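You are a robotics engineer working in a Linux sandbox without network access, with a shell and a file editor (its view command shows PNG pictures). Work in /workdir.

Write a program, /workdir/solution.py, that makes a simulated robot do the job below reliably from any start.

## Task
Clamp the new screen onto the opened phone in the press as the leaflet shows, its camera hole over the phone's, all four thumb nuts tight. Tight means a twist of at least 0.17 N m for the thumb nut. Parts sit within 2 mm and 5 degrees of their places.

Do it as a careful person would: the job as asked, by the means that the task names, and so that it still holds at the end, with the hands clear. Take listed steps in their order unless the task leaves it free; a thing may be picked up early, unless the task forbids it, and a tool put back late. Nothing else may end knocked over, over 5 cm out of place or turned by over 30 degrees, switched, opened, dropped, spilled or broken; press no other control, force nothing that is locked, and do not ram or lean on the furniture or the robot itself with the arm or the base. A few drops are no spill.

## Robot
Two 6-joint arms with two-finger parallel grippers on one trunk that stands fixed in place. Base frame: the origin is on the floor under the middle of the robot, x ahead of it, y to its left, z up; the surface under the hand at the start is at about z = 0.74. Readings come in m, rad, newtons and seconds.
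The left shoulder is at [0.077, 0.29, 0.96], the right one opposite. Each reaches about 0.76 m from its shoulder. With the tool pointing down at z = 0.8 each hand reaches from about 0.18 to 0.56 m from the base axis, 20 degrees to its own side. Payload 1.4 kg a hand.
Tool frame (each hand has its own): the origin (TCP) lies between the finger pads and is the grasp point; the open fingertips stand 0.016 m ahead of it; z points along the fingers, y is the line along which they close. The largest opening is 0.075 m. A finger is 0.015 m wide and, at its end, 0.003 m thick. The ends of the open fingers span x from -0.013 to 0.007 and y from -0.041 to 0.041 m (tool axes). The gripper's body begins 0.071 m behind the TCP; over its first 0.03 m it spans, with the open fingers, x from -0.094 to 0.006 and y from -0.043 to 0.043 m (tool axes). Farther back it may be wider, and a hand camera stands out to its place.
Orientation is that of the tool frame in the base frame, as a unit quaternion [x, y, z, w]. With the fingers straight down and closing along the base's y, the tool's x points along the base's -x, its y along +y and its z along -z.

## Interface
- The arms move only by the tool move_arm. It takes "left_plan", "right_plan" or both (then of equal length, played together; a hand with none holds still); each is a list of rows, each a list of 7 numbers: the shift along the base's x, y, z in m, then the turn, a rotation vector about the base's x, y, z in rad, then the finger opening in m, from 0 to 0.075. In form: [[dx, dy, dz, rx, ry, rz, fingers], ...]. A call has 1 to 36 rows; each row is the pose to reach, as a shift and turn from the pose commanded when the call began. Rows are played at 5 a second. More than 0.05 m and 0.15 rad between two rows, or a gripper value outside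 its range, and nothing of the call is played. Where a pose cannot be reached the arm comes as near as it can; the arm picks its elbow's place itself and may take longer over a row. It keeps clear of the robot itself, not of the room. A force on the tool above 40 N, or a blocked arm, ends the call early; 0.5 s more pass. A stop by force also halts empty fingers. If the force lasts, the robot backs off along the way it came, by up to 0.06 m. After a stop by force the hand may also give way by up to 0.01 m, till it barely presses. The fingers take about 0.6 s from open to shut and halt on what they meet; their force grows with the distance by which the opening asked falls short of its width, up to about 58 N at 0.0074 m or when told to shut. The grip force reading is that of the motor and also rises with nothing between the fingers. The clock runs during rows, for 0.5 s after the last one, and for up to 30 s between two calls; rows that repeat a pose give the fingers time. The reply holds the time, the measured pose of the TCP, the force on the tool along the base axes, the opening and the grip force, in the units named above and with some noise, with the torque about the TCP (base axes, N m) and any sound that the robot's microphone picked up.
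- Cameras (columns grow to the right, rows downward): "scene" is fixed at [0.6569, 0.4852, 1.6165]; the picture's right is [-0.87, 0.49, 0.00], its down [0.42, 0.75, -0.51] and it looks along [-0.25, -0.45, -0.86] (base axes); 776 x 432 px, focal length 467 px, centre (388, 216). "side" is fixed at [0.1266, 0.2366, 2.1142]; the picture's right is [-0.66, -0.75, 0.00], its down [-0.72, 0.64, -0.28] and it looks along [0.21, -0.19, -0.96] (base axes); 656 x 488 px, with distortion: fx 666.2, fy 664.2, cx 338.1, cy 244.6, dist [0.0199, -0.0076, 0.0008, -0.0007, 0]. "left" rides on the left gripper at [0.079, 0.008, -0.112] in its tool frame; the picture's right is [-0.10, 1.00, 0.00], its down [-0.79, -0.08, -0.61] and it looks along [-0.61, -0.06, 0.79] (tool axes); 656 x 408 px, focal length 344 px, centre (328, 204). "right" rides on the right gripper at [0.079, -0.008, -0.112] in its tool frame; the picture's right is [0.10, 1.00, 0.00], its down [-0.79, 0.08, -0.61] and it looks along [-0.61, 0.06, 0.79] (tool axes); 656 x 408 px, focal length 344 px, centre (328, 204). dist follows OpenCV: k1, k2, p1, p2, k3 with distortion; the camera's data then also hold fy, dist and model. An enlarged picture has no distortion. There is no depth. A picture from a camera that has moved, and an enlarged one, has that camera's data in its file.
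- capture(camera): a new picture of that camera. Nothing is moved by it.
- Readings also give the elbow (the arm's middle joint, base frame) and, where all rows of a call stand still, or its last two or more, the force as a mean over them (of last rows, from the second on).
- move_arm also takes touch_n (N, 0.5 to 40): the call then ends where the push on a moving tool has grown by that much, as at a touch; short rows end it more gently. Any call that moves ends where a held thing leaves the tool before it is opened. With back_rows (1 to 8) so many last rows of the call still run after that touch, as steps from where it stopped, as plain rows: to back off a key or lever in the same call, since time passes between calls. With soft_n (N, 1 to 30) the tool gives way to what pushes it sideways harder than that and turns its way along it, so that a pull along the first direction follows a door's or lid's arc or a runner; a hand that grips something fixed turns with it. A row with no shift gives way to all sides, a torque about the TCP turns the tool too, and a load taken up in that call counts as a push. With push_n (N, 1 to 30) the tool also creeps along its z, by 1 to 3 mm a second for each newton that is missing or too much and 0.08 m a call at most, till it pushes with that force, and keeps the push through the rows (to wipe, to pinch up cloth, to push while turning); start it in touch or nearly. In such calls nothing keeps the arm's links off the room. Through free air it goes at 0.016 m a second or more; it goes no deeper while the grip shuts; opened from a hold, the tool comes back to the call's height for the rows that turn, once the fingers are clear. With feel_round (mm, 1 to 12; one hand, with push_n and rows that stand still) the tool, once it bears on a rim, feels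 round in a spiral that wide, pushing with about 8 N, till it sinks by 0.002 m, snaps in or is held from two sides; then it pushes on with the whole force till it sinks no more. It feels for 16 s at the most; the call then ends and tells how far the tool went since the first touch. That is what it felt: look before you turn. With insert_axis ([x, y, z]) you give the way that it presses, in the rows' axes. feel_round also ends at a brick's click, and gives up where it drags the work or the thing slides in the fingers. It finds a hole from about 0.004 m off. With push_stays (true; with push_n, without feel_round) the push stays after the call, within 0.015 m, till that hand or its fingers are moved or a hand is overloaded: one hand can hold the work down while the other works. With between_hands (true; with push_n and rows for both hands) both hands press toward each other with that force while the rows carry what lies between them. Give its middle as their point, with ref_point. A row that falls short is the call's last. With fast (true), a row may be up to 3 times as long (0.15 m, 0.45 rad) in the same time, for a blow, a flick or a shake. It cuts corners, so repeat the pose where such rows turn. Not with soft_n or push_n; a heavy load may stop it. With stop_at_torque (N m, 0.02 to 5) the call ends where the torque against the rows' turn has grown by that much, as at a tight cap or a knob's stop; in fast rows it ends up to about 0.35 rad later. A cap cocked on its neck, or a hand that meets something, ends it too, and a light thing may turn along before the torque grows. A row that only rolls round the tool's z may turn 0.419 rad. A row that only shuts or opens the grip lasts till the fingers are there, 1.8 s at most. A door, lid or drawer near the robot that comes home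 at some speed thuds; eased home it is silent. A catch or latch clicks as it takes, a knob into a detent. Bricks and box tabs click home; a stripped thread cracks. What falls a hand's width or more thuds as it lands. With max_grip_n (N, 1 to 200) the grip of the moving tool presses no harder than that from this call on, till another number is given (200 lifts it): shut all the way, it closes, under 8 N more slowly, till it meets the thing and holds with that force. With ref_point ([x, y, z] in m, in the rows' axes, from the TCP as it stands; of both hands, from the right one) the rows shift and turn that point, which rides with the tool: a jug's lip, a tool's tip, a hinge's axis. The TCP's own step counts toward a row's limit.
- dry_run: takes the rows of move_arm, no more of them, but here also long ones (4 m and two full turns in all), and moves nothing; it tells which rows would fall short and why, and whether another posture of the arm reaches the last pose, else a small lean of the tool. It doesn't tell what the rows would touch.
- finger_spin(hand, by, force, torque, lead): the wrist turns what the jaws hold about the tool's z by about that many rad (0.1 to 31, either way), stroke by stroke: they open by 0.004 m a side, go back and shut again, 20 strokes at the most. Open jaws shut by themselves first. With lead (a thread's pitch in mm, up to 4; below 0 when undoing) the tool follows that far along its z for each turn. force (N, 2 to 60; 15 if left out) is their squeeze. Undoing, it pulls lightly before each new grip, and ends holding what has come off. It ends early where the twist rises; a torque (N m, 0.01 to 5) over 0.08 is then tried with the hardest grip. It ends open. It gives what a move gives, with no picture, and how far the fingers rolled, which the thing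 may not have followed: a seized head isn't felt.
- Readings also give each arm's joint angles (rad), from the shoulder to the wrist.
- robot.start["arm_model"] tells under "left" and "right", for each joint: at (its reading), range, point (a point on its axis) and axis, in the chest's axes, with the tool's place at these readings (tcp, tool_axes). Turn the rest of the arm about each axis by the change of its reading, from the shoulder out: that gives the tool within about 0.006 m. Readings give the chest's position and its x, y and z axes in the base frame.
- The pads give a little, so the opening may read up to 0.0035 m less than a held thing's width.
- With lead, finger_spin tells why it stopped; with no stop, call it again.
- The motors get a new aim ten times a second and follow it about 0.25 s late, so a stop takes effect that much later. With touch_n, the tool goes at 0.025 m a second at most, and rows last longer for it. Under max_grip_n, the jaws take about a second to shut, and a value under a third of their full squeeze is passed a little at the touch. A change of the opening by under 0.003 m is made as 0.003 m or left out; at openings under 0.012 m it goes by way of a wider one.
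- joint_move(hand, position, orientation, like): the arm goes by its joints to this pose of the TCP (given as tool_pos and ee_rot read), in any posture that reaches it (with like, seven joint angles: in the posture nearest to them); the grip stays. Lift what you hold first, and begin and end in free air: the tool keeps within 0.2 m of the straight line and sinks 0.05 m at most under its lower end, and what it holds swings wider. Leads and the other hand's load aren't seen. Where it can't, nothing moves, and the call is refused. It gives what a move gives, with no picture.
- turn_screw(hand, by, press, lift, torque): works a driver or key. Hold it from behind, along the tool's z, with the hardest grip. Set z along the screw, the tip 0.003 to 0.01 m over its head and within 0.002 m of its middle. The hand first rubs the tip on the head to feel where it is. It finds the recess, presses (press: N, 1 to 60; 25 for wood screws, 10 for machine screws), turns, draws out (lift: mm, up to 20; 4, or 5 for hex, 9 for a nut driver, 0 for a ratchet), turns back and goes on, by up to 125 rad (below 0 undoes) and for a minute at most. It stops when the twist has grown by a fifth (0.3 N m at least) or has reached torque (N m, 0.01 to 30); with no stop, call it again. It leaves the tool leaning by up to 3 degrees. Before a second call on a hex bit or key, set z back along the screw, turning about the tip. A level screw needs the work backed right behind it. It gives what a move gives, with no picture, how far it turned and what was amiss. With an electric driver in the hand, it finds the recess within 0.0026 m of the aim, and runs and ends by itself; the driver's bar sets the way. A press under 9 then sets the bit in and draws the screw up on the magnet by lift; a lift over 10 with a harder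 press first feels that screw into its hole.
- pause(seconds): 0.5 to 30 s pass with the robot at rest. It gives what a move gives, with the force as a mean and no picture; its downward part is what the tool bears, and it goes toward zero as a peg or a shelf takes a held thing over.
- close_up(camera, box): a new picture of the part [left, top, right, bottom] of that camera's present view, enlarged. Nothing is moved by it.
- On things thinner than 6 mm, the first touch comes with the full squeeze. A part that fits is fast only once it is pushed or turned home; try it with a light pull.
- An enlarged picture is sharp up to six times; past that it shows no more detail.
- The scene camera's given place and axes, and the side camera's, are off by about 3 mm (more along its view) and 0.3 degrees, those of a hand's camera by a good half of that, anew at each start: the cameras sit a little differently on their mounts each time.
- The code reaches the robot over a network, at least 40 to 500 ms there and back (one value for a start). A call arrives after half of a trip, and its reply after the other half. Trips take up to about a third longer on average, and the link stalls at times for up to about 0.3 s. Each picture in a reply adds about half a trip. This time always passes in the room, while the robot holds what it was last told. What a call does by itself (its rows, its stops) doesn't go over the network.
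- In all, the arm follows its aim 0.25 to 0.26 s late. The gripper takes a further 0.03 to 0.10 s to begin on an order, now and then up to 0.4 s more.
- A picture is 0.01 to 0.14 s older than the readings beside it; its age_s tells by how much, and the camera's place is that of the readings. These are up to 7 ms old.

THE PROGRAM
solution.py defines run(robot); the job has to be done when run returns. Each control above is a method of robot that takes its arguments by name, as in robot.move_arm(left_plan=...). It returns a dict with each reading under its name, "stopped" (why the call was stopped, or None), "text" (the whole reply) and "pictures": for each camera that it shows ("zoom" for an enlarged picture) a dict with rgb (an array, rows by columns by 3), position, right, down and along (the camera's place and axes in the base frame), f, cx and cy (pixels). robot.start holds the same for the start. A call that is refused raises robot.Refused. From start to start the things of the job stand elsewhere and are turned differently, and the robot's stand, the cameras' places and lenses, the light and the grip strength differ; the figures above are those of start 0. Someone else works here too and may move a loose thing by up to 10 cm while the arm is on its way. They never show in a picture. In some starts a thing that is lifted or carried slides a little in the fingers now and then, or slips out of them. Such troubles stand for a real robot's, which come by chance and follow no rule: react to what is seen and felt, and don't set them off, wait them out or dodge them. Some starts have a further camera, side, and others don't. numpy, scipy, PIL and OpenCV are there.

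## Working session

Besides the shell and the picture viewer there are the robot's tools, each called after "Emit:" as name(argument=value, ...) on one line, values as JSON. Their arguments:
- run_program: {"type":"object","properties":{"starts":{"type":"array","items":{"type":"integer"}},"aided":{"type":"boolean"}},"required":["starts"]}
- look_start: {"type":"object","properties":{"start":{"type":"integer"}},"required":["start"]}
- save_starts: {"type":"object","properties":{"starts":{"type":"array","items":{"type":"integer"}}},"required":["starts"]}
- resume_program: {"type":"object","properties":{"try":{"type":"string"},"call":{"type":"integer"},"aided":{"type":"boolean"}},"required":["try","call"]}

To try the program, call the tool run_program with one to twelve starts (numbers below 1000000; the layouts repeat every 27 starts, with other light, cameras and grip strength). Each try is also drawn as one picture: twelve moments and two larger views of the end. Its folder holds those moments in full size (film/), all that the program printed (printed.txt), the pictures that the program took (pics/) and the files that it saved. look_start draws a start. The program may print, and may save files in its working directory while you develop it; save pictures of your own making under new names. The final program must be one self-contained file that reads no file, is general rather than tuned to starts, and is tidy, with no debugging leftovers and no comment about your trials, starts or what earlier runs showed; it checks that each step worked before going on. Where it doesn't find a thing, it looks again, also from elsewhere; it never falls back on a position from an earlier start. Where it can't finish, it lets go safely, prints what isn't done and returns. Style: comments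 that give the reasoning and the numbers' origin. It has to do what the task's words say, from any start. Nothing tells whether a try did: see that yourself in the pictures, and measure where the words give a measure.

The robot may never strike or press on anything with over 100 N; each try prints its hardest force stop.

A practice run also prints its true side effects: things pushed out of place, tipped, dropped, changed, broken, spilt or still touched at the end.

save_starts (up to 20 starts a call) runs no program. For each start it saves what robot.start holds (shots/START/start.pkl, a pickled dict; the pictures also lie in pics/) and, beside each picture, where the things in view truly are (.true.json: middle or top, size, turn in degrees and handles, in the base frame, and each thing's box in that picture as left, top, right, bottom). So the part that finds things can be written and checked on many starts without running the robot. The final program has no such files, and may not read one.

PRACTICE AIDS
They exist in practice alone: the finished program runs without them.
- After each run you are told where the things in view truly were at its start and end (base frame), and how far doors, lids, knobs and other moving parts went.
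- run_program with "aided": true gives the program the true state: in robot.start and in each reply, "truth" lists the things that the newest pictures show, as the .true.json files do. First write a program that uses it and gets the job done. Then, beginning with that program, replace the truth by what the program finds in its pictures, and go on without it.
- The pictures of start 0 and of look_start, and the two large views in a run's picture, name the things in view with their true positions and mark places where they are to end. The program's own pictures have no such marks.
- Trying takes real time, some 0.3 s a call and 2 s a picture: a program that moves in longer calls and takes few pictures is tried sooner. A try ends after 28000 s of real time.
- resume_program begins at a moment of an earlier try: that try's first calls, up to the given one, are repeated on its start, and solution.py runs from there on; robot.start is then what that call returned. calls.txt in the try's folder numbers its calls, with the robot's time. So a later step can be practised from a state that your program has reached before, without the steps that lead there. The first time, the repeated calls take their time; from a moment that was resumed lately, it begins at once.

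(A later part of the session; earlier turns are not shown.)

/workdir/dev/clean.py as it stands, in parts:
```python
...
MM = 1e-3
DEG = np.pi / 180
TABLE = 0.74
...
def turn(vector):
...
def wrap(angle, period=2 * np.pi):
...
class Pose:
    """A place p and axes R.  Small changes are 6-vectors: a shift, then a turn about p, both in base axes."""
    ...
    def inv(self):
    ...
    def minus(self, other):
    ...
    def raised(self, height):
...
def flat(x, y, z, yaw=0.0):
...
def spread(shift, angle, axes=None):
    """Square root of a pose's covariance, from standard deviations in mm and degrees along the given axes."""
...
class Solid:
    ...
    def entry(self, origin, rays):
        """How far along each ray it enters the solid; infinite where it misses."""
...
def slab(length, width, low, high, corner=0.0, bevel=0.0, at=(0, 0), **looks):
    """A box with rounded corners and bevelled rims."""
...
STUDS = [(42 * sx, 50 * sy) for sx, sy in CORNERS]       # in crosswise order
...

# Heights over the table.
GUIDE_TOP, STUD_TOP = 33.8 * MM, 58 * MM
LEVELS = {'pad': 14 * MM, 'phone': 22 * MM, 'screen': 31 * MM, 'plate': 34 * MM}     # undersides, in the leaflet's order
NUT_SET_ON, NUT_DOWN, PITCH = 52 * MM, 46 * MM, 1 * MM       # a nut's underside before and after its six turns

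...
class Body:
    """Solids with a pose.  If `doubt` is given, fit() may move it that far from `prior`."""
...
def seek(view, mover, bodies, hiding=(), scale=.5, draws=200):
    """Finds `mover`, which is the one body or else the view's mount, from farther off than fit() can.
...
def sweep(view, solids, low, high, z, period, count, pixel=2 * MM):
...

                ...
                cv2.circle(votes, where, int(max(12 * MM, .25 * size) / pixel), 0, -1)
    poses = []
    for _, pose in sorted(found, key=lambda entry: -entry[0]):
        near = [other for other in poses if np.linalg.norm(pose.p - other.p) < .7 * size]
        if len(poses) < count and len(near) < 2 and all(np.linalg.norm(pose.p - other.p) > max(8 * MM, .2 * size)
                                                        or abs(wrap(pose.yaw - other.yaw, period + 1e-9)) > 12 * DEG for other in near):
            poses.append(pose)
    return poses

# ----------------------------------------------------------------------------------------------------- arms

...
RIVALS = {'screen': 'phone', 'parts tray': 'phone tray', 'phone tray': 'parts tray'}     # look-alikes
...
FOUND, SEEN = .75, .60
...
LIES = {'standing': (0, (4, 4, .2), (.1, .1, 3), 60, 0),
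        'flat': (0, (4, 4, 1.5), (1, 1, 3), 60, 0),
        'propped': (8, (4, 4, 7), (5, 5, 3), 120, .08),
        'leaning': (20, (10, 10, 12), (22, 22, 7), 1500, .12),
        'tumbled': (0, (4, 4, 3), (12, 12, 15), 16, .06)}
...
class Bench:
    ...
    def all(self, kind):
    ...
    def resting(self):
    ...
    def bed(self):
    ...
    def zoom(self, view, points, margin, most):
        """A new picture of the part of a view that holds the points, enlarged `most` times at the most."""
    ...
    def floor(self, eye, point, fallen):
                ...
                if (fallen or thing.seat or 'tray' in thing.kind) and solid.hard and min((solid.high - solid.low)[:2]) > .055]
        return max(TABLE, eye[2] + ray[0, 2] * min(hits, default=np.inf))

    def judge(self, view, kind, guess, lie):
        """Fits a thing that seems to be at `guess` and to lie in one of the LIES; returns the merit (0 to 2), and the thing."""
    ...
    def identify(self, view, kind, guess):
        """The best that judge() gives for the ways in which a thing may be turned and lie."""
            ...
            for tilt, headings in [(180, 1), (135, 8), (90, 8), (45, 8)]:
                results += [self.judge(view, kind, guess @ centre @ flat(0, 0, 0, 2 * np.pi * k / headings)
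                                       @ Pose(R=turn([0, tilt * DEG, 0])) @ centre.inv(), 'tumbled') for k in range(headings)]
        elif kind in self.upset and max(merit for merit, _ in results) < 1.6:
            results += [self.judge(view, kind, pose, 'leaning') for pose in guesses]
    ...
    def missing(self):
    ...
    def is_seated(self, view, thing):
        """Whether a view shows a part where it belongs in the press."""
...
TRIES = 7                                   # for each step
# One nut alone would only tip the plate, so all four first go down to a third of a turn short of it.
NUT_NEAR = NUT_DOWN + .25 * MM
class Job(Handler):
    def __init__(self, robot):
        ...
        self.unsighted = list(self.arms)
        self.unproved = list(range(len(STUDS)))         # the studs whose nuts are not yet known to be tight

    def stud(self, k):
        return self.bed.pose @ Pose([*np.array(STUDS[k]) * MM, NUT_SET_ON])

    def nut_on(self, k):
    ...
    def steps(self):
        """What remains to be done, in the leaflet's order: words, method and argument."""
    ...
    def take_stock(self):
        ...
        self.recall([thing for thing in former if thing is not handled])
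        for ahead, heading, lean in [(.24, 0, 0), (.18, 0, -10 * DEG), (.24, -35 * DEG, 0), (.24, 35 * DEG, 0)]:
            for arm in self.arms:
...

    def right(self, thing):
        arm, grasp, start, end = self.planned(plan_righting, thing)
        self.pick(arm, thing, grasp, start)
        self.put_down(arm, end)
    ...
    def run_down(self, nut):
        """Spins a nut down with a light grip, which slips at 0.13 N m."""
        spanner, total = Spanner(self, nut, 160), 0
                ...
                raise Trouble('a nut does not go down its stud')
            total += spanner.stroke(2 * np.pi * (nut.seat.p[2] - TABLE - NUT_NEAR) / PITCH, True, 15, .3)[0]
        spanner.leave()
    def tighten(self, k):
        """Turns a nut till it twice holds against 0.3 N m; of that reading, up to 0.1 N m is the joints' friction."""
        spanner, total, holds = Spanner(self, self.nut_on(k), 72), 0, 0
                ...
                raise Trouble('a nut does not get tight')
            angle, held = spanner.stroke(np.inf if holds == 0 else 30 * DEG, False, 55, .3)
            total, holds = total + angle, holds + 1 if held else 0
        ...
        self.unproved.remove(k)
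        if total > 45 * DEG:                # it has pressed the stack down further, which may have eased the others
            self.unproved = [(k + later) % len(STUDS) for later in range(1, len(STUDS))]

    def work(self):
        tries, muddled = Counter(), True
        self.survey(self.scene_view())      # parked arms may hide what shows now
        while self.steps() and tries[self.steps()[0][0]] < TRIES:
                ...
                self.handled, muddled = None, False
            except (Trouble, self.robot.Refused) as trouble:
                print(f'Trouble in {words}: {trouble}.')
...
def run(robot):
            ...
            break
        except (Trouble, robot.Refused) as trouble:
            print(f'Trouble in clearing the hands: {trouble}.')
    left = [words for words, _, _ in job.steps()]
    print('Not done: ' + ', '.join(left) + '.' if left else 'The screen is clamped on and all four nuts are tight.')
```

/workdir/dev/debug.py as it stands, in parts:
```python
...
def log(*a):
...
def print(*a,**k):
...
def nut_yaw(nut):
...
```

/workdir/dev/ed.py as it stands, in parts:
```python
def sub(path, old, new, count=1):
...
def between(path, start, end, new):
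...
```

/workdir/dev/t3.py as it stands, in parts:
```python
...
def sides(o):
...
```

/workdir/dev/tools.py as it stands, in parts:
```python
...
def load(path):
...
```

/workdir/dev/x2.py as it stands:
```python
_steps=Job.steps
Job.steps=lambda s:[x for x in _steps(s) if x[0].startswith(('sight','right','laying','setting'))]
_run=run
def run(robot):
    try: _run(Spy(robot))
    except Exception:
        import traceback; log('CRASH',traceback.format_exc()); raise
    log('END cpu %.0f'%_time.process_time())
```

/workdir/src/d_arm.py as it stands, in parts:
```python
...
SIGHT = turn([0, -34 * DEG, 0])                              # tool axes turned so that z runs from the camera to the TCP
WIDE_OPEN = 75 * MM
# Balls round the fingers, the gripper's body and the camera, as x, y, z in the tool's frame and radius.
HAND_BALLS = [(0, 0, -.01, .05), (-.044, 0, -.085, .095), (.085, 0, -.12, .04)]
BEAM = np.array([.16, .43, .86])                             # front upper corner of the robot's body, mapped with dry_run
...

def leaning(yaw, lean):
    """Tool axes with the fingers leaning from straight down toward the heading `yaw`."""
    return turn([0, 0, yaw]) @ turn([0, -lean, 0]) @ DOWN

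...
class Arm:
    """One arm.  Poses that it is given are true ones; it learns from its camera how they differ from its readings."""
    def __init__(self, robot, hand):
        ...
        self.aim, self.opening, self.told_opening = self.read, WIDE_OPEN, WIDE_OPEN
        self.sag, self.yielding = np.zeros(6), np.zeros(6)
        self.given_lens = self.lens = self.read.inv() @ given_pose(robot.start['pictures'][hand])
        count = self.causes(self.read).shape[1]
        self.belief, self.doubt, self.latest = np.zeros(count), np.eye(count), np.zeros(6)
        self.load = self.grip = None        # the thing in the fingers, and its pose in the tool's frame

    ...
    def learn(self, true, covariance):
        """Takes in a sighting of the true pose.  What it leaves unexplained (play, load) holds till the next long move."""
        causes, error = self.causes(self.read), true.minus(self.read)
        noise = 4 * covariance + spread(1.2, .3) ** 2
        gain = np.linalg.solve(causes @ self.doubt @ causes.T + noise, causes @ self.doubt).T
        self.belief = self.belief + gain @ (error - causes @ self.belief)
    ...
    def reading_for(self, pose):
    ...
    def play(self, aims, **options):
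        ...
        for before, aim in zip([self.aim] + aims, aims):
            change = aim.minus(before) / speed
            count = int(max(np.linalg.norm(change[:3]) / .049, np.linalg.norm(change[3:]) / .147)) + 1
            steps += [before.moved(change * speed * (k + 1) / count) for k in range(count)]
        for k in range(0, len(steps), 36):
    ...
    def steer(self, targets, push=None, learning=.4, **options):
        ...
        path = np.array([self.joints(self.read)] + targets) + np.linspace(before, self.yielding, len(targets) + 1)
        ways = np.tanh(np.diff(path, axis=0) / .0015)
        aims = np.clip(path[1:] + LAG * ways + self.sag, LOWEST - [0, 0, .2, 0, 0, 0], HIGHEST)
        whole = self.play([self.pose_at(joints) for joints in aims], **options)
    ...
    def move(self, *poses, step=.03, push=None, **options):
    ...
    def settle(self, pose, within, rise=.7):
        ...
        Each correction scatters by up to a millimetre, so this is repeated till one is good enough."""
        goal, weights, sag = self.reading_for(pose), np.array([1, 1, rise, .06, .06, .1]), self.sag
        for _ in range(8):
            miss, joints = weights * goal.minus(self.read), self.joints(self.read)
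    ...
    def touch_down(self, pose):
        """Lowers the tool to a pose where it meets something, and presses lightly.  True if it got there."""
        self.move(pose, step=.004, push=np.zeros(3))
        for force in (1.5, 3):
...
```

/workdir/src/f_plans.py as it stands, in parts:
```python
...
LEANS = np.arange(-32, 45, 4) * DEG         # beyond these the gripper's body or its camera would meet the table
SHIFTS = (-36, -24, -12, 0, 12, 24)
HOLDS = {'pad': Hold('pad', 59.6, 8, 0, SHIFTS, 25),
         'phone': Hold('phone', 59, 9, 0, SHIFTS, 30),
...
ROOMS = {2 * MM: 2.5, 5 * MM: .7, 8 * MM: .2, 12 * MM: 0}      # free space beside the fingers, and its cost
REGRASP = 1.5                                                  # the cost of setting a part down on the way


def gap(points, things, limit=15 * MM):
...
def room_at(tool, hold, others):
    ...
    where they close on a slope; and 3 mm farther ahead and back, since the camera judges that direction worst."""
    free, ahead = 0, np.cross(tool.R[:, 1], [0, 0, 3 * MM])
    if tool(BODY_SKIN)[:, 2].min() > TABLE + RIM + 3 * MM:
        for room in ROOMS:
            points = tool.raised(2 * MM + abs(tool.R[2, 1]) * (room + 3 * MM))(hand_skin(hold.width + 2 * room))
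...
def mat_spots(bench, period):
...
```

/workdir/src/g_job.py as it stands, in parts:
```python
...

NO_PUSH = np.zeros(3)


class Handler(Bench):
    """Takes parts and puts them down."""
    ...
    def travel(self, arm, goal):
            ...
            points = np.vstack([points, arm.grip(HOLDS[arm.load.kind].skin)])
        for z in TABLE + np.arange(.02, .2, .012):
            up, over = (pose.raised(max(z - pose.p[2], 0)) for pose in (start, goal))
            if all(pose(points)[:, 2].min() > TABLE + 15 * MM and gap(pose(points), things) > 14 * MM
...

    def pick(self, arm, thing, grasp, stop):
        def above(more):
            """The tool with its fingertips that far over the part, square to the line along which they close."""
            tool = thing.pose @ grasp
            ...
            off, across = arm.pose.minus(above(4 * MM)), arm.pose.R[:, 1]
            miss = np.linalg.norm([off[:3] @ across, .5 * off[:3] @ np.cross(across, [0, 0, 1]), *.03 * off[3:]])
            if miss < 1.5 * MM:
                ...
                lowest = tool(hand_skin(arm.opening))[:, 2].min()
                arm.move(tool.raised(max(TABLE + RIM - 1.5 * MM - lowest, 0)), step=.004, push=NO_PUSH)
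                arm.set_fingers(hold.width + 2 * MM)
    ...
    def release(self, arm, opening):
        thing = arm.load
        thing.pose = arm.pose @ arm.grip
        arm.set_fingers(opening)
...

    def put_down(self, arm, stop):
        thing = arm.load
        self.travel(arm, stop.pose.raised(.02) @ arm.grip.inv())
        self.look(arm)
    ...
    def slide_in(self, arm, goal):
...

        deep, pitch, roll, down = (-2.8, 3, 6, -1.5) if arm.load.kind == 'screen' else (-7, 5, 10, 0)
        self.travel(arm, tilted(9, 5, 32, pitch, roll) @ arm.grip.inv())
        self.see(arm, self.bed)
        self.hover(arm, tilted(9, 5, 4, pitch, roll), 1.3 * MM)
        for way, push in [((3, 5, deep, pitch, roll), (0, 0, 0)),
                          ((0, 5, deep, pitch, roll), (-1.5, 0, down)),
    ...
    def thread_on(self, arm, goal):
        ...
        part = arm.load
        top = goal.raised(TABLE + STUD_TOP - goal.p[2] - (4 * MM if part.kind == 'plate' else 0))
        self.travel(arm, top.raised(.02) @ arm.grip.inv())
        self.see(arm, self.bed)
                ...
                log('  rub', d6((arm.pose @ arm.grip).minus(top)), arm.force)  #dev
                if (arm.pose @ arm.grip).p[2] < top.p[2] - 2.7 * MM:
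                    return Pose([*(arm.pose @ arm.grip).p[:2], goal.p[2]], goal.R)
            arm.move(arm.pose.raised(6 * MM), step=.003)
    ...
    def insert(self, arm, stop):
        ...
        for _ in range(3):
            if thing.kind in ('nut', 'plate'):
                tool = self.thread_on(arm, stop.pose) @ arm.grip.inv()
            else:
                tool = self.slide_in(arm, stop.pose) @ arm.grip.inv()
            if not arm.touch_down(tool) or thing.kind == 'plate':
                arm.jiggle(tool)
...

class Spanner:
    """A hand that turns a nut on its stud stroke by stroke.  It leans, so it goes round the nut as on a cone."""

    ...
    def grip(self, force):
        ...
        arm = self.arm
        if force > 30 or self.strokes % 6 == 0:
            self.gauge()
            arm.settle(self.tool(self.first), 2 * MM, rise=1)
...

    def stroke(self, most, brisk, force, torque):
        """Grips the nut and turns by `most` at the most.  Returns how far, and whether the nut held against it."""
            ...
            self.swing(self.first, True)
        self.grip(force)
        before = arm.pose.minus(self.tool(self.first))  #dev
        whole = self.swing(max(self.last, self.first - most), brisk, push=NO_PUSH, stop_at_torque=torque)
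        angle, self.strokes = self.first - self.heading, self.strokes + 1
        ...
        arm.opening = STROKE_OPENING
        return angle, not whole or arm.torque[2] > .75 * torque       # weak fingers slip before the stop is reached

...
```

View /workdir/dev/m.png

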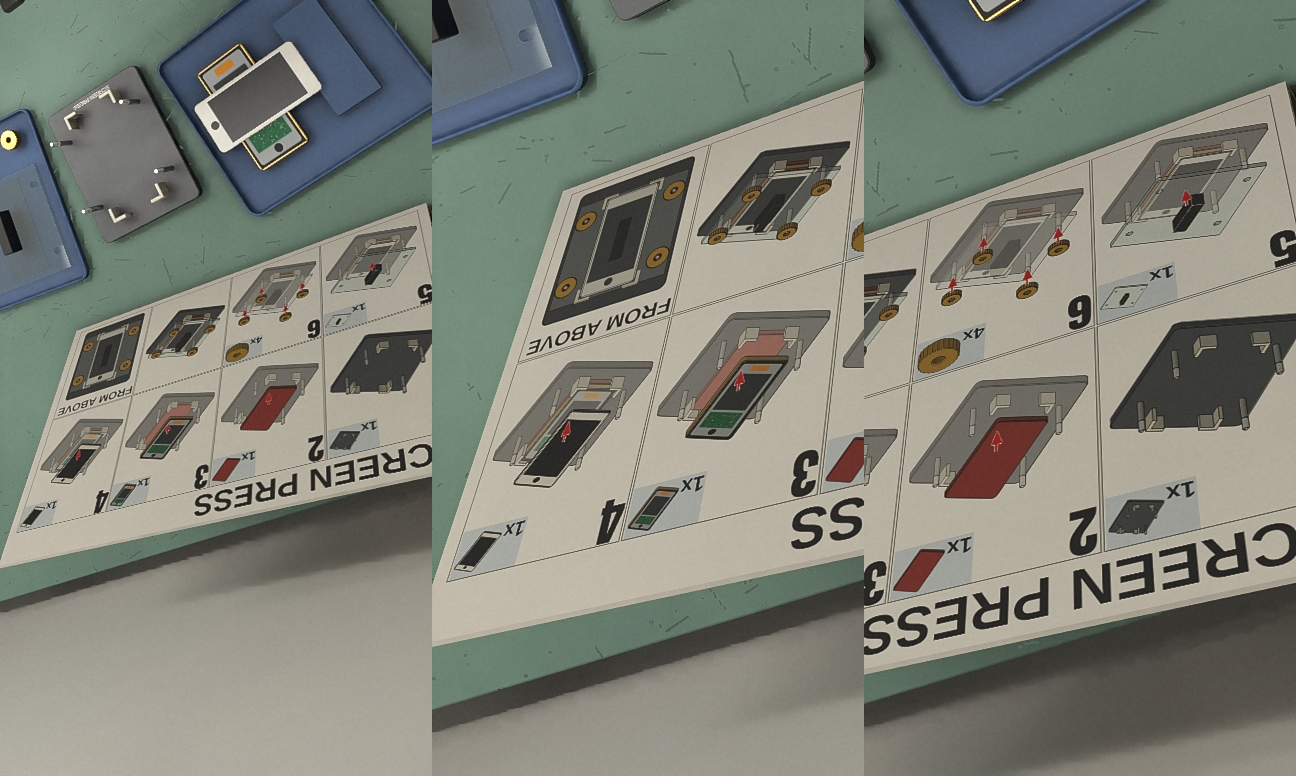

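```bash
cd /workdir; python3 - <<'E'
exec(open('/workdir/dev/ed.py').read())
# arms
sub('d_arm.py',"WIDE_OPEN = 75 * MM\n","WIDE_OPEN = 75 * MM\nNO_PUSH = np.zeros(3)                                        # for moves in touch with something, which teach nothing about sag\n")
sub('d_arm.py',"step=.004, push=np.zeros(3))","step=.004, push=NO_PUSH)")
sub('g_job.py',"NO_PUSH = np.zeros(3)\n\n\n","")
sub('d_arm.py',"""            count = int(max(np.linalg.norm(change[:3]) / .049, np.linalg.norm(change[3:]) / .147)) + 1
""","""            count = int(max(np.linalg.norm(change[:3]) / .049, np.linalg.norm(change[3:]) / .147)) + 1    # a row's limits
""")
sub('d_arm.py',"""        ways = np.tanh(np.diff(path, axis=0) / .0015)
""","""        ways = np.tanh(np.diff(path, axis=0) / .0015)           # each joint's direction; 0 if it is to stand still
""")
sub('d_arm.py',"""        goal, weights, sag = self.reading_for(pose), np.array([1, 1, rise, .06, .06, .1]), self.sag
""","""        goal, sag = self.reading_for(pose), self.sag
        weights = np.array([1, 1, rise, .06, .06, .1])          # a turn counts as the way of a held part's far corner
""")
sub('d_arm.py',"""        self.sag, self.yielding = np.zeros(6), np.zeros(6)
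""","""        self.sag, self.yielding = np.zeros(6), np.zeros(6)      # joint angles given up to gravity, and to a push
""")
sub('d_arm.py',"""        self.belief, self.doubt, self.latest = np.zeros(count), np.eye(count), np.zeros(6)
        self.load = self.grip = None        # the thing""","""        self.belief, self.doubt, self.latest = np.zeros(count), np.eye(count), np.zeros(6)      # see learn()
        self.load = self.grip = None                            # the thing""")
sub('d_arm.py',"""        noise = 4 * covariance + spread(1.2, .3) ** 2
""","""        noise = 4 * covariance + spread(1.2, .3) ** 2           # a fit overrates itself, since its points err together
""")
# planning
sub('f_plans.py',"""SHIFTS = (-36, -24, -12, 0, 12, 24)
""","""SHIFTS = (-36, -24, -12, 0, 12, 24)         # of the fingertips along a flat part, so that they can keep off the studs
# Flat parts are taken with the fingertips flush with their undersides, the plate by its handle.  The forces are
# about half of the hardest grip: many times a part's weight, yet the pad is squeezed by only a millimetre or two.
""")
sub('f_plans.py',"""REGRASP = 1.5                                                  # the cost of setting a part down on the way
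""","""REGRASP = 1.5                                                  # the cost of setting a part down on the way
# All costs are on the scale of Arm.strain: 0 is ideal, 1 is awkward, 3 is just possible.
""")
# handling
sub('g_job.py',"""        for z in TABLE + np.arange(.02, .2, .012):
""","""        for z in TABLE + np.arange(.02, .2, .012):      # the lowest way that leaves 15 mm for the arm's sag and swing
""")
sub('g_job.py',"""    def pick(self, arm, thing, grasp, stop):
""","""    def pick(self, arm, thing, grasp, stop):
        \"\"\"Closes in on a part by sight, takes it, and checks the opening and the picture for a sound hold.\"\"\"
""")
sub('g_job.py',"""            miss = np.linalg.norm([off[:3] @ across, .5""","""            # Across the fingers there are only millimetres to spare; along the part a miss matters less.
            miss = np.linalg.norm([off[:3] @ across, .5""")
sub('g_job.py',"""    def put_down(self, arm, stop):
""","""    def put_down(self, arm, stop):
        \"\"\"Sets the held part on the mat before the fingers open.\"\"\"
""")
sub('g_job.py',"""        deep, pitch, roll, down = (-2.8, 3, 6, -1.5) if arm.load.kind == 'screen' else (-7, 5, 10, 0)
""","""        # The corner dips in (mm) till it has a firm bearing, and the tilts (degrees) keep the other corners above the
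        # guides meanwhile.  The screen has only the 2.8 mm between the phone and the guides' tops, and is pressed down.
        deep, pitch, roll, down = (-2.8, 3, 6, -1.5) if arm.load.kind == 'screen' else (-7, 5, 10, 0)
""")
sub('g_job.py',"""        for way, push in [((3, 5, deep""","""        # In, back against the near guide, level lengthwise, against the side guides, level across.  The pushes (N)
        # are too light to shift the bed.
        for way, push in [((3, 5, deep""")
sub('g_job.py',"""        top = goal.raised(TABLE + STUD_TOP - goal.p[2] - (4 * MM if part.kind == 'plate' else 0))
""","""        recess = 4 * MM * (part.kind == 'plate')        # the plate's rim, with the holes, begins that far up
        top = goal.raised(TABLE + STUD_TOP - goal.p[2] - recess)
""")
sub('g_job.py',"""                if (arm.pose @ arm.grip).p[2] < top.p[2] - 2.7 * MM:
""","""                if (arm.pose @ arm.grip).p[2] < top.p[2] - 2.7 * MM:       # more than the height can be misjudged by
""")
sub('g_job.py',"""        if force > 30 or self.strokes % 6 == 0:
""","""        if force > SPIN_GRIP or self.strokes % 6 == 0:
""")
sub('g_job.py',"""class Spanner:
""","""# The fingers slip on a nut at about 0.008 N m for each newton of grip.  So the light grip cannot overdo it in a
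# quick stroke, and the hard one (N) reaches TWIST (N m).  That is the 0.17 N m asked for, with as much again nearly,
# since up to 0.1 N m of the reading may be the joints' friction.
SPIN_GRIP, HARD_GRIP, TWIST = 15, 55, .3


class Spanner:
""")
sub('g_job.py',"def stroke(self, most, brisk, force, torque):","def stroke(self, most, brisk):")
sub('g_job.py',"        self.grip(force)\n","        self.grip(SPIN_GRIP if brisk else HARD_GRIP)\n")
sub('g_job.py',"stop_at_torque=torque)","stop_at_torque=TWIST)")
sub('g_job.py',".75 * torque ",".75 * TWIST ")
# job
sub('h_job.py',"a third of a turn","a quarter of a turn")
sub('h_job.py','"""Spins a nut down with a light grip, which slips at 0.13 N m."""','"""Spins a nut down its six turns, in long, brisk strokes."""')
sub('h_job.py',"/ PITCH, True, 15, .3)[0]","/ PITCH, brisk=True)[0]")
sub('h_job.py','"""Turns a nut till it twice holds against 0.3 N m; of that reading, up to 0.1 N m is the joints\' friction."""','"""Turns a nut in slow strokes till it has held against TWIST twice running, with a new grip in between."""')
sub('h_job.py',"30 * DEG, False, 55, .3)","30 * DEG, brisk=False)")
sub('h_job.py',"""        if total > 45 * DEG:                # it has pressed the stack down further, which may have eased the others
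""","""        # Up to 15 degrees of a stroke only wind the arm up.  If there was more, the nut has pressed the stack down
        # further, which may have eased the others.
        if total > 30 * DEG:
""")
sub('h_job.py',"""        self.unproved = list(range(len(STUDS)))         # the studs whose nuts are not yet known to be tight
""","""        self.unproved = list(range(len(STUDS)))         # the studs whose nuts are not yet known to be tight
        # What a step may fail with; a fit to a useless picture can break down with a ValueError.
        self.mishaps = Trouble, robot.Refused, ValueError
""")
sub('h_job.py',"except (Trouble, self.robot.Refused) as trouble:","except self.mishaps as trouble:")
sub('h_job.py',"except (Trouble, robot.Refused) as trouble:","except job.mishaps as trouble:")
sub('h_job.py',"""    def work(self):
""","""    def work(self):
        \"\"\"Does the next step till none is left.  After a mishap all is looked at anew, and the step is repeated.\"\"\"
""")
sub('h_job.py',"""    def right(self, thing):
""","""    def right(self, thing):
        \"\"\"Lays a part that has fallen askew on the mat.\"\"\"
""")
sub('h_job.py',"""        for ahead, heading, lean in [(.24, 0, 0)""","""        # From 0.22 m up the hands' cameras cover the table ahead of each arm, the strip nearest to it, and both sides.
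        for ahead, heading, lean in [(.24, 0, 0)""")
sub('h_job.py',"'The screen is clamped on and all four nuts are tight.')","f'The screen is clamped on; all four nuts hold against {TWIST} N m.')")
E
dev/build.sh dev/full.py; awk 'length>120' dev/clean.py | wc -l;  awk 'length>125 {print FILENAME": "FNR": "length}' dev/clean.py; grep -n "def look\|recess" dev/clean.py; grep -h "closed" runs/051_*/log.txt | awk '{print $0}' | sed 's/.*closed (\([0-9.]*\)).*/\1/' | sort -n | awk '$1>50' | tr '\n' ' '
```

```text
32
dev/clean.py: 560: 136
dev/clean.py: 584: 127
dev/clean.py: 837: 130
dev/clean.py: 934: 126
dev/clean.py: 938: 128
dev/clean.py: 947: 126
dev/clean.py: 964: 126
dev/clean.py: 975: 132
dev/clean.py: 984: 127
dev/clean.py: 1047: 126
dev/clean.py: 1150: 130
dev/clean.py: 1184: 130
dev/clean.py: 1521: 133
dev/clean.py: 1545: 140
dev/clean.py: 1681: 127
dev/clean.py: 1777: 129
1037:    def look(self, arm, target=None, focus=(), wide=1):
1490:        recess = 4 * MM * (part.kind == 'plate')        # the plate's rim, with the holes, begins that far up
1491:        top = goal.raised(TABLE + STUD_TOP - goal.p[2] - recess)
57.0 57.1 57.1 57.1 57.2 57.3 57.4 57.4 57.4 57.4 57.5 58.8 58.8 58.8 58.9 58.9 58.9 58.9 58.9 58.9 58.9 58.9 58.9 58.9 59.0 59.0 59.0 59.1 59.1 59.1 59.1 59.2 59.2 59.2 59.2 59.2 59.3 59.3 59.3 59.3 59.4 
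```

```bash
cd /workdir; for f in src/*.py; do awk -v f=$f 'length>120 && !/#dev$/ {print f": "FNR": "$0}' $f; done
```

```text
src/b_models.py: 98:     return [slab(length, width, 0, 11, 11, 1, cue='blue', opaque=False, weight=.5), slab(length - 8, width - 8, 0, 4)] + rims
src/b_models.py: 136: LEVELS = {'pad': 14 * MM, 'phone': 22 * MM, 'screen': 31 * MM, 'plate': 34 * MM}     # undersides, in the leaflet's order
src/c_vision.py: 335:                                                         or abs(wrap(pose.yaw - other.yaw, period + 1e-9)) > 12 * DEG for other in near):
src/d_arm.py: 20: SIGHT = turn([0, -34 * DEG, 0])                              # tool axes turned so that z runs from the camera to the TCP
src/d_arm.py: 22: NO_PUSH = np.zeros(3)                                        # for moves in touch with something, which teach nothing about sag
src/d_arm.py: 25: BEAM = np.array([.16, .43, .86])                             # front upper corner of the robot's body, mapped with dry_run
src/d_arm.py: 66:         self.load = self.grip = None                            # the thing in the fingers, and its pose in the tool's frame
src/d_arm.py: 121:         """Takes in a sighting of the true pose.  What it leaves unexplained (play, load) holds till the next long move."""
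src/d_arm.py: 153:             count = int(max(np.linalg.norm(change[:3]) / .049, np.linalg.norm(change[3:]) / .147)) + 1    # a row's limits
src/d_arm.py: 262:         return Pose([*self.base[:2] + .19 * np.array([np.cos(heading), np.sin(heading)]), TABLE + .16], leaning(heading, 0))
src/e_bench.py: 13: SURE = 1.3                                # the merit (see judge) that clutter does not reach; a thing in full view has 1.4 to 1.9
src/e_bench.py: 33:         """Whether it has fallen so that it leans or lies wrong way up; on the phone the screen may tilt by 12 degrees."""
src/e_bench.py: 109:         hits = [solid.entry(thing.pose.inv()(eye), ray @ thing.pose.R)[0] for thing in self.things for solid in thing.solids
src/e_bench.py: 110:                 if (fallen or thing.seat or 'tray' in thing.kind) and solid.hard and min((solid.high - solid.low)[:2]) > .055]
src/e_bench.py: 114:         """Fits a thing that seems to be at `guess` and to lie in one of the LIES; returns the merit (0 to 2), and the thing."""
src/e_bench.py: 123:         others = [Body(other.solids, Pose(other.pose.p + .01 * (eye - other.pose.p) * (other.kind == 'screen'), other.pose.R))
src/e_bench.py: 140:                                        @ Pose(R=turn([0, tilt * DEG, 0])) @ centre.inv(), 'tumbled') for k in range(headings)]
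src/e_bench.py: 151:         return kind in self.missing() and all(np.linalg.norm(np.cross(sight, thing.pose.p - point)) > near for thing, near in taken)
src/e_bench.py: 160:                 if thing.presence > FOUND and (kind not in RIVALS or self.identify(near, RIVALS[kind], thing.pose)[0] < merit):
src/e_bench.py: 223:             view = self.zoom(whole, np.vstack([thing.pose(solid.points) for thing in focus for solid in thing.solids]), 45, 2)
src/e_bench.py: 248:                 seek(view, target, [target], hiding + [thing for thing in things if thing is not target], scale, 100 * wide)
src/f_plans.py: 23:         self.grasps = [flat(0, 0, 0, flip) @ grasp_pose(lean * DEG, along * MM, tip * MM) for flip, lean, along in choices]
src/f_plans.py: 67:             if gap(np.vstack([points + ahead, points - ahead]), [other for other in others if 'tray' not in other.kind], MM) <= 0:
src/f_plans.py: 97:     poses = [spot @ flat(0, 0, 0, yaw) @ attitude for spot in mat_spots(bench, 0) for yaw in np.arange(0, 360, 20) * DEG]
src/f_plans.py: 101:         costs += np.max([[arm.strain(Pose(tool.p, leaning(tool.heading, lean))) for tool in tools] for lean in LEANS[[0, -1]]], 0)
src/g_job.py: 131:         if askew:                           # the hand may have stopped short, but the fingers centre and square the part
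src/g_job.py: 240:             if np.linalg.norm(miss[:2]) < play * MM and (miss[2] if thing.kind in ('nut', 'plate') else corners.max()) < height * MM:
src/g_job.py: 266:             self.put_down(arm, plan_relief(self, arm, arm.load.kind, arm.grip.inv(), Pose(R=arm.load.pose.R) if arm.load.askew else Pose()))
src/g_job.py: 309:             self.nut.seat = flat(*self.nut.seat.p[:2], TABLE + np.clip(self.nut.pose.p[2] - TABLE, NUT_DOWN, NUT_SET_ON))
src/h_job.py: 49:         former = [thing for thing in self.things if not thing.seat or thing is handled and not self.is_seated(view, thing)]
src/h_job.py: 59:                     self.travel(arm, Pose(arm.base * [1, 1, 0] + [ahead, -.1 * arm.side, TABLE + .22], leaning(heading, lean)))
src/h_job.py: 161:     print('Not done: ' + ', '.join(left) + '.' if left else f'The screen is clamped on; all four nuts hold against {TWIST} N m.')
```

```bash
cd /workdir; python3 - <<'E'
exec(open('/workdir/dev/ed.py').read())
sub('f_plans.py',"squeezed by only a millimetre or two","squeezed by only 2.5 mm")
sub('g_job.py',"""# The fingers slip on a nut at about 0.008 N m for each newton of grip.  So the light grip cannot overdo it in a
# quick stroke, and the hard one (N) reaches TWIST (N m).  That is the 0.17 N m asked for, with as much again nearly,
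# since up to 0.1 N m of the reading may be the joints' friction.
""","""# The fingers slip on a nut at 0.006 to 0.008 N m for each newton of grip.  So the light grip (N) cannot overdo it
# in a brisk stroke, and the hard one reaches TWIST (N m).  That is the 0.17 N m asked for, plus 0.1 N m that may
# be the joints' friction, plus a margin.
""")
sub('b_models.py',"""    return [slab(length, width, 0, 11, 11, 1, cue='blue', opaque=False, weight=.5), slab(length - 8, width - 8, 0, 4)] + rims
""","""    outline = slab(length, width, 0, 11, 11, 1, cue='blue', opaque=False, weight=.5)
    return [outline, slab(length - 8, width - 8, 0, 4)] + rims
""")
sub('b_models.py',"""# Heights over the table.
""","""# Heights over the table; those of parts are of their undersides, and LEVELS is in the leaflet's order.
""")
sub('b_models.py',"     # undersides, in the leaflet's order","")
sub('b_models.py',"# a nut's underside before and after its six turns","# a nut before and after its six turns")
between('c_vision.py',"    poses = []\n    for _, pose in sorted(found",None,"""    poses = []
    for _, pose in sorted(found, key=lambda entry: -entry[0]):          # at most two guesses at a place, and unlike ones
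        near = [other for other in poses if np.linalg.norm(pose.p - other.p) < .7 * size]
        alike = [other for other in near if np.linalg.norm(pose.p - other.p) <= max(8 * MM, .2 * size)
                 and abs(wrap(pose.yaw - other.yaw, period + 1e-9)) <= 12 * DEG]
        if len(poses) < count and len(near) < 2 and not alike:
            poses.append(pose)
    return poses
""")
between('d_arm.py',"SIGHT = turn","\n\ndef leaning","""SIGHT = turn([0, -34 * DEG, 0])             # tool axes turned so that z runs from the camera to the TCP
WIDE_OPEN = 75 * MM
NO_PUSH = np.zeros(3)                       # for moves in touch with something, which teach nothing about sag
# Balls round the fingers, the gripper's body and the camera, as x, y, z in the tool's frame and radius.
HAND_BALLS = [(0, 0, -.01, .05), (-.044, 0, -.085, .095), (.085, 0, -.12, .04)]
BEAM = np.array([.16, .43, .86])            # front upper corner of the robot's body, as dry_run tells it
FINGERTIP, HALF_TIP = 15 * MM, 6 * MM       # the tip's flat end: how far ahead of the TCP, and half its width
""")
sub('d_arm.py',"self.load = self.grip = None                            # the thing in the fingers, and its pose in the tool's frame","self.load = self.grip = None                            # the thing held, and its pose in the tool's frame")
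sub('d_arm.py','"""Takes in a sighting of the true pose.  What it leaves unexplained (play, load) holds till the next long move."""','"""Takes in a sighting of the true pose.  What stays unexplained (play, load) holds till the next long move."""')
sub('d_arm.py',"""            change = aim.minus(before) / speed
""","""            change = aim.minus(before) / speed          # a row may be 0.05 m and 0.15 rad long, a fast one thrice that
""")
sub('d_arm.py',"    # a row's limits","")
sub('d_arm.py',"""        return Pose([*self.base[:2] + .19 * np.array([np.cos(heading), np.sin(heading)]), TABLE + .16], leaning(heading, 0))""",
"""        place = self.base[:2] + .19 * np.array([np.cos(heading), np.sin(heading)])
        return Pose([*place, TABLE + .16], leaning(heading, 0))""")
sub('e_bench.py',"""SURE = 1.3                                # the merit (see judge) that clutter does not reach; a thing in full view has 1.4 to 1.9
""","""SURE = 1.3          # the merit (see judge) that clutter does not reach; a thing in full view has 1.4 to 1.9
""")
sub('e_bench.py','"""Whether it has fallen so that it leans or lies wrong way up; on the phone the screen may tilt by 12 degrees."""','"""Whether it leans or lies wrong way up; on the phone\'s edge the screen may tilt by 12 degrees."""')
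between('e_bench.py',"        hits = [solid.entry(thing","        return max(TABLE","""        grounds = [thing for thing in self.things if fallen or thing.seat or 'tray' in thing.kind]
        hits = [solid.entry(thing.pose.inv()(eye), ray @ thing.pose.R)[0] for thing in grounds for solid in thing.solids
                if solid.hard and min((solid.high - solid.low)[:2]) > .055]         # as wide as the phone at least
""")
sub('e_bench.py','"""Fits a thing that seems to be at `guess` and to lie in one of the LIES; returns the merit (0 to 2), and the thing."""','"""Fits a thing that seems to be at `guess`, in one of the LIES; returns the merit (0 to 2) and the thing."""')
sub('e_bench.py',"""        others = [Body(other.solids, Pose(other.pose.p + .01 * (eye - other.pose.p) * (other.kind == 'screen'), other.pose.R))
                  for other in self.resting() if 'tray' not in other.kind]
""","""        others = [Body(other.solids, Pose(.01 * (eye - other.pose.p) * (other.kind == 'screen')) @ other.pose)
                  for other in self.resting() if 'tray' not in other.kind]
""")
between('e_bench.py',"                results += [self.judge(view, kind, guess @ centre","        elif kind in self.upset and max","""                for yaw in 2 * np.pi * np.arange(headings) / headings:
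                    tumbled = centre @ flat(0, 0, 0, yaw) @ Pose(R=turn([0, tilt * DEG, 0])) @ centre.inv()
                    results.append(self.judge(view, kind, guess @ tumbled, 'tumbled'))
""")
sub('e_bench.py',"""        return kind in self.missing() and all(np.linalg.norm(np.cross(sight, thing.pose.p - point)) > near for thing, near in taken)
""","""        return kind in self.missing() and all(np.linalg.norm(np.cross(sight, thing.pose.p - point)) > near
                                              for thing, near in taken)
""")
sub('e_bench.py',"""                if thing.presence > FOUND and (kind not in RIVALS or self.identify(near, RIVALS[kind], thing.pose)[0] < merit):
""","""                if thing.presence > FOUND and (kind not in RIVALS
                                               or self.identify(near, RIVALS[kind], thing.pose)[0] < merit):
""")
sub('e_bench.py',"""            view = self.zoom(whole, np.vstack([thing.pose(solid.points) for thing in focus for solid in thing.solids]), 45, 2)
""","""            corners = np.vstack([thing.pose(solid.points) for thing in focus for solid in thing.solids])
            view = self.zoom(whole, corners, 45, 2)
""")
sub('e_bench.py',"""                seek(view, target, [target], hiding + [thing for thing in things if thing is not target], scale, 100 * wide)
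""","""                others = [thing for thing in things if thing is not target]
                seek(view, target, [target], hiding + others, scale, 100 * wide)
""")
sub('f_plans.py',"""tip * MM) for flip, lean, along in choices]""","""tip * MM)
                       for flip, lean, along in choices]""")
sub('f_plans.py',"""    free, ahead = 0, np.cross(tool.R[:, 1], [0, 0, 3 * MM])
""","""    free, ahead = 0, np.cross(tool.R[:, 1], [0, 0, 3 * MM])
    others = [other for other in others if 'tray' not in other.kind]        # pick() feels its way past their rims
""")
sub('f_plans.py',"[other for other in others if 'tray' not in other.kind], MM) <= 0","others, MM) <= 0")
sub('f_plans.py',"""@ attitude for spot in mat_spots(bench, 0) for yaw""","""@ attitude
             for spot in mat_spots(bench, 0) for yaw""")
sub('f_plans.py',"""for tool in tools] for lean in LEANS[[0, -1]]], 0)""","""for tool in tools]
                         for lean in LEANS[[0, -1]]], 0)""")
sub('g_job.py',"if askew:                           # the hand may have stopped short, but the fingers centre and square the part","if askew:                   # the hand may have stopped short, but the fingers centre and square the part")
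sub('g_job.py',"""            if np.linalg.norm(miss[:2]) < play * MM and (miss[2] if thing.kind in ('nut', 'plate') else corners.max()) < height * MM:
""","""            if np.linalg.norm(miss[:2]) < play * MM and (miss[2] if on_studs else corners.max()) < height * MM:
""")
sub('g_job.py',"""        thing = arm.load
        # How far off""","""        thing, on_studs = arm.load, arm.load.kind in ('nut', 'plate')
        # How far off""")
sub('g_job.py',"""            if thing.kind in ('nut', 'plate'):
                tool = self.thread_on(arm, stop.pose) @ arm.grip.inv()
            else:
                tool = self.slide_in(arm, stop.pose) @ arm.grip.inv()
""","""            place = self.thread_on(arm, stop.pose) if on_studs else self.slide_in(arm, stop.pose)
            tool = place @ arm.grip.inv()
""")
sub('g_job.py',"""            self.put_down(arm, plan_relief(self, arm, arm.load.kind, arm.grip.inv(), Pose(R=arm.load.pose.R) if arm.load.askew else Pose()))
""","""            attitude = Pose(R=arm.load.pose.R) if arm.load.askew else Pose()
            self.put_down(arm, plan_relief(self, arm, arm.load.kind, arm.grip.inv(), attitude))
""")
sub('g_job.py',"""            self.nut.seat = flat(*self.nut.seat.p[:2], TABLE + np.clip(self.nut.pose.p[2] - TABLE, NUT_DOWN, NUT_SET_ON))
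""","""            height = np.clip(self.nut.pose.p[2] - TABLE, NUT_DOWN, NUT_SET_ON)
            self.nut.seat = flat(*self.nut.seat.p[:2], TABLE + height)
""")
sub('h_job.py',"""if not thing.seat or thing is handled and not self.is_seated(view, thing)]""","""
                  if not thing.seat or thing is handled and not self.is_seated(view, thing)]""")
sub('h_job.py',"for thing in self.things \n","for thing in self.things\n")
sub('h_job.py',"""                    self.travel(arm, Pose(arm.base * [1, 1, 0] + [ahead, -.1 * arm.side, TABLE + .22], leaning(heading, lean)))
""","""                    place = arm.base * [1, 1, 0] + [ahead, -.1 * arm.side, TABLE + .22]
                    self.travel(arm, Pose(place, leaning(heading, lean)))
""")
between('h_job.py',"    print('Not done: '",None,"""    if left:
        print(f'Not done: {", ".join(left)}.')
    else:
        print(f'The screen is clamped on; all four nuts hold against {TWIST} N m.')
""")
E
cat > dev/post.py <<'E'
# after the job: what does each nut hold?
_work=Job.work
def work(s):
    global TWIST
    _work(s)
    if s.steps(): return
    for k in (3,1):
        S=Spanner(s,s.nut_on(k),72); out=[]
        for tw in (.17,.3):
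            TWIST=tw; S.gauge(); y0=float(nut_yaw(S.nut).split()[1]); a,h=S.stroke(30*DEG,False); S.swing(S.first,True); S.gauge(); out.append((tw,round(a/DEG),h,(y0-float(nut_yaw(S.nut).split()[1])+90)%360-90))
        log('POST nut',k+1,out); S.leave()
Job.work=work
E
cat dev/post.py dev/full.py > dev/x2.py; dev/build.sh dev/x2.py; awk 'length>120' dev/clean.py; wc -l dev/clean.py; cat dev/sv.py | head -40
```

```text
    for _, pose in sorted(found, key=lambda entry: -entry[0]):          # at most two guesses at a place, and unlike ones
1795 dev/clean.py
# offline replay of the scene surveys of recorded runs
exec(open('/workdir/dev/rl.py').read())
import sys,os
def episodes(run):
    calls=[(int(l.split()[0]),l.split()[-1]) for l in open(run+'/calls.txt') if l.split()[0].isdigit()]
    files=sorted((f for f in glob.glob(run+'/pics/*.png') if '/000_' not in f),key=lambda f:int(f.split('/')[-1].split('_')[0]))
    shots=[c for c,n in calls if n in('capture','close_up')]; F=dict(zip(shots,files[len(files)-len(shots):])); out=[]
    for c in shots:
        if F[c].endswith('_scene.png'):
            z=[]; k=c+1
            while k in F and F[k].endswith('_zoom.png'): z.append(F[k]); k+=1
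            out.append((c,F[c],z))
    return out
class Stub:
    def __init__(s,run,scene,zooms):
        s.start=pickle.load(open(run+'/state_start.pkl','rb')); s.scene=load(scene); s.zooms=[load(z) for z in zooms]; s.fake=0
    def capture(s,camera): return {'pictures':{'scene':s.scene}}
    def close_up(s,camera,box):
        best=(0,None); S=s.scene
        for z in s.zooms:
            k=z['f']/S['f']; l,t=S['cx']-z['cx']/k,S['cy']-z['cy']/k; b=[l,t,l+z['rgb'].shape[1]/k,t+z['rgb'].shape[0]/k]
            i=max(0,min(b[2],box[2])-max(b[0],box[0]))*max(0,min(b[3],box[3])-max(b[1],box[1]))
            u=(b[2]-b[0])*(b[3]-b[1])+(box[2]-box[0])*(box[3]-box[1])-i
            if i/u>best[0]: best=(i/u,z)
        if best[0]>.5: return {'pictures':{'zoom':best[1]}}
        s.fake+=1; h,w=S['rgb'].shape[:2]; k=w/(box[2]-box[0])
        M=np.array([[k,0,(.5-box[0])*k-.5],[0,k,(.5-box[1])*k-.5]])
        return {'pictures':{'zoom':dict(S,rgb=cv2.warpAffine(np.ascontiguousarray(S['rgb']),M,(w,h),flags=cv2.INTER_CUBIC),f=S['f']*k,cx=(S['cx']-box[0])*k,cy=(S['cy']-box[1])*k)}}
def bench_at(run,ep):
    c,scene,zooms=ep; R=Stub(run,scene,zooms)
    st=[s for s in looks(run) if s['call']<c]
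    if not st: return Job(R)
    B=rebuild(R,st[-1]); B.things=[t for t in B.things if t.seat]
    for t in B.things: t.pose=t.seat
    for a in B.arms: a.load=None
    return B
if __name__=='__main__':
  for run in sorted(sum([glob.glob('/workdir/runs/%s*'%a) for a in sys.argv[2:]],[]))[int(sys.argv[1])::2]:
    for ep in episodes(run)[:3]:
        B=bench_at(run,ep); view=B.scene_view(); out=[]; J=[]; j0=B.judge
```

```bash
cd /workdir; sed -i 's/key=lambda entry: -entry\[0\]):          # at most two guesses at a place, and unlike ones/key=lambda entry: -entry[0]):      # at most two guesses at a place, and unlike ones/' src/c_vision.py; dev/build.sh dev/x2.py; cp -r src dev/src_054
```

```text
(no output)
```

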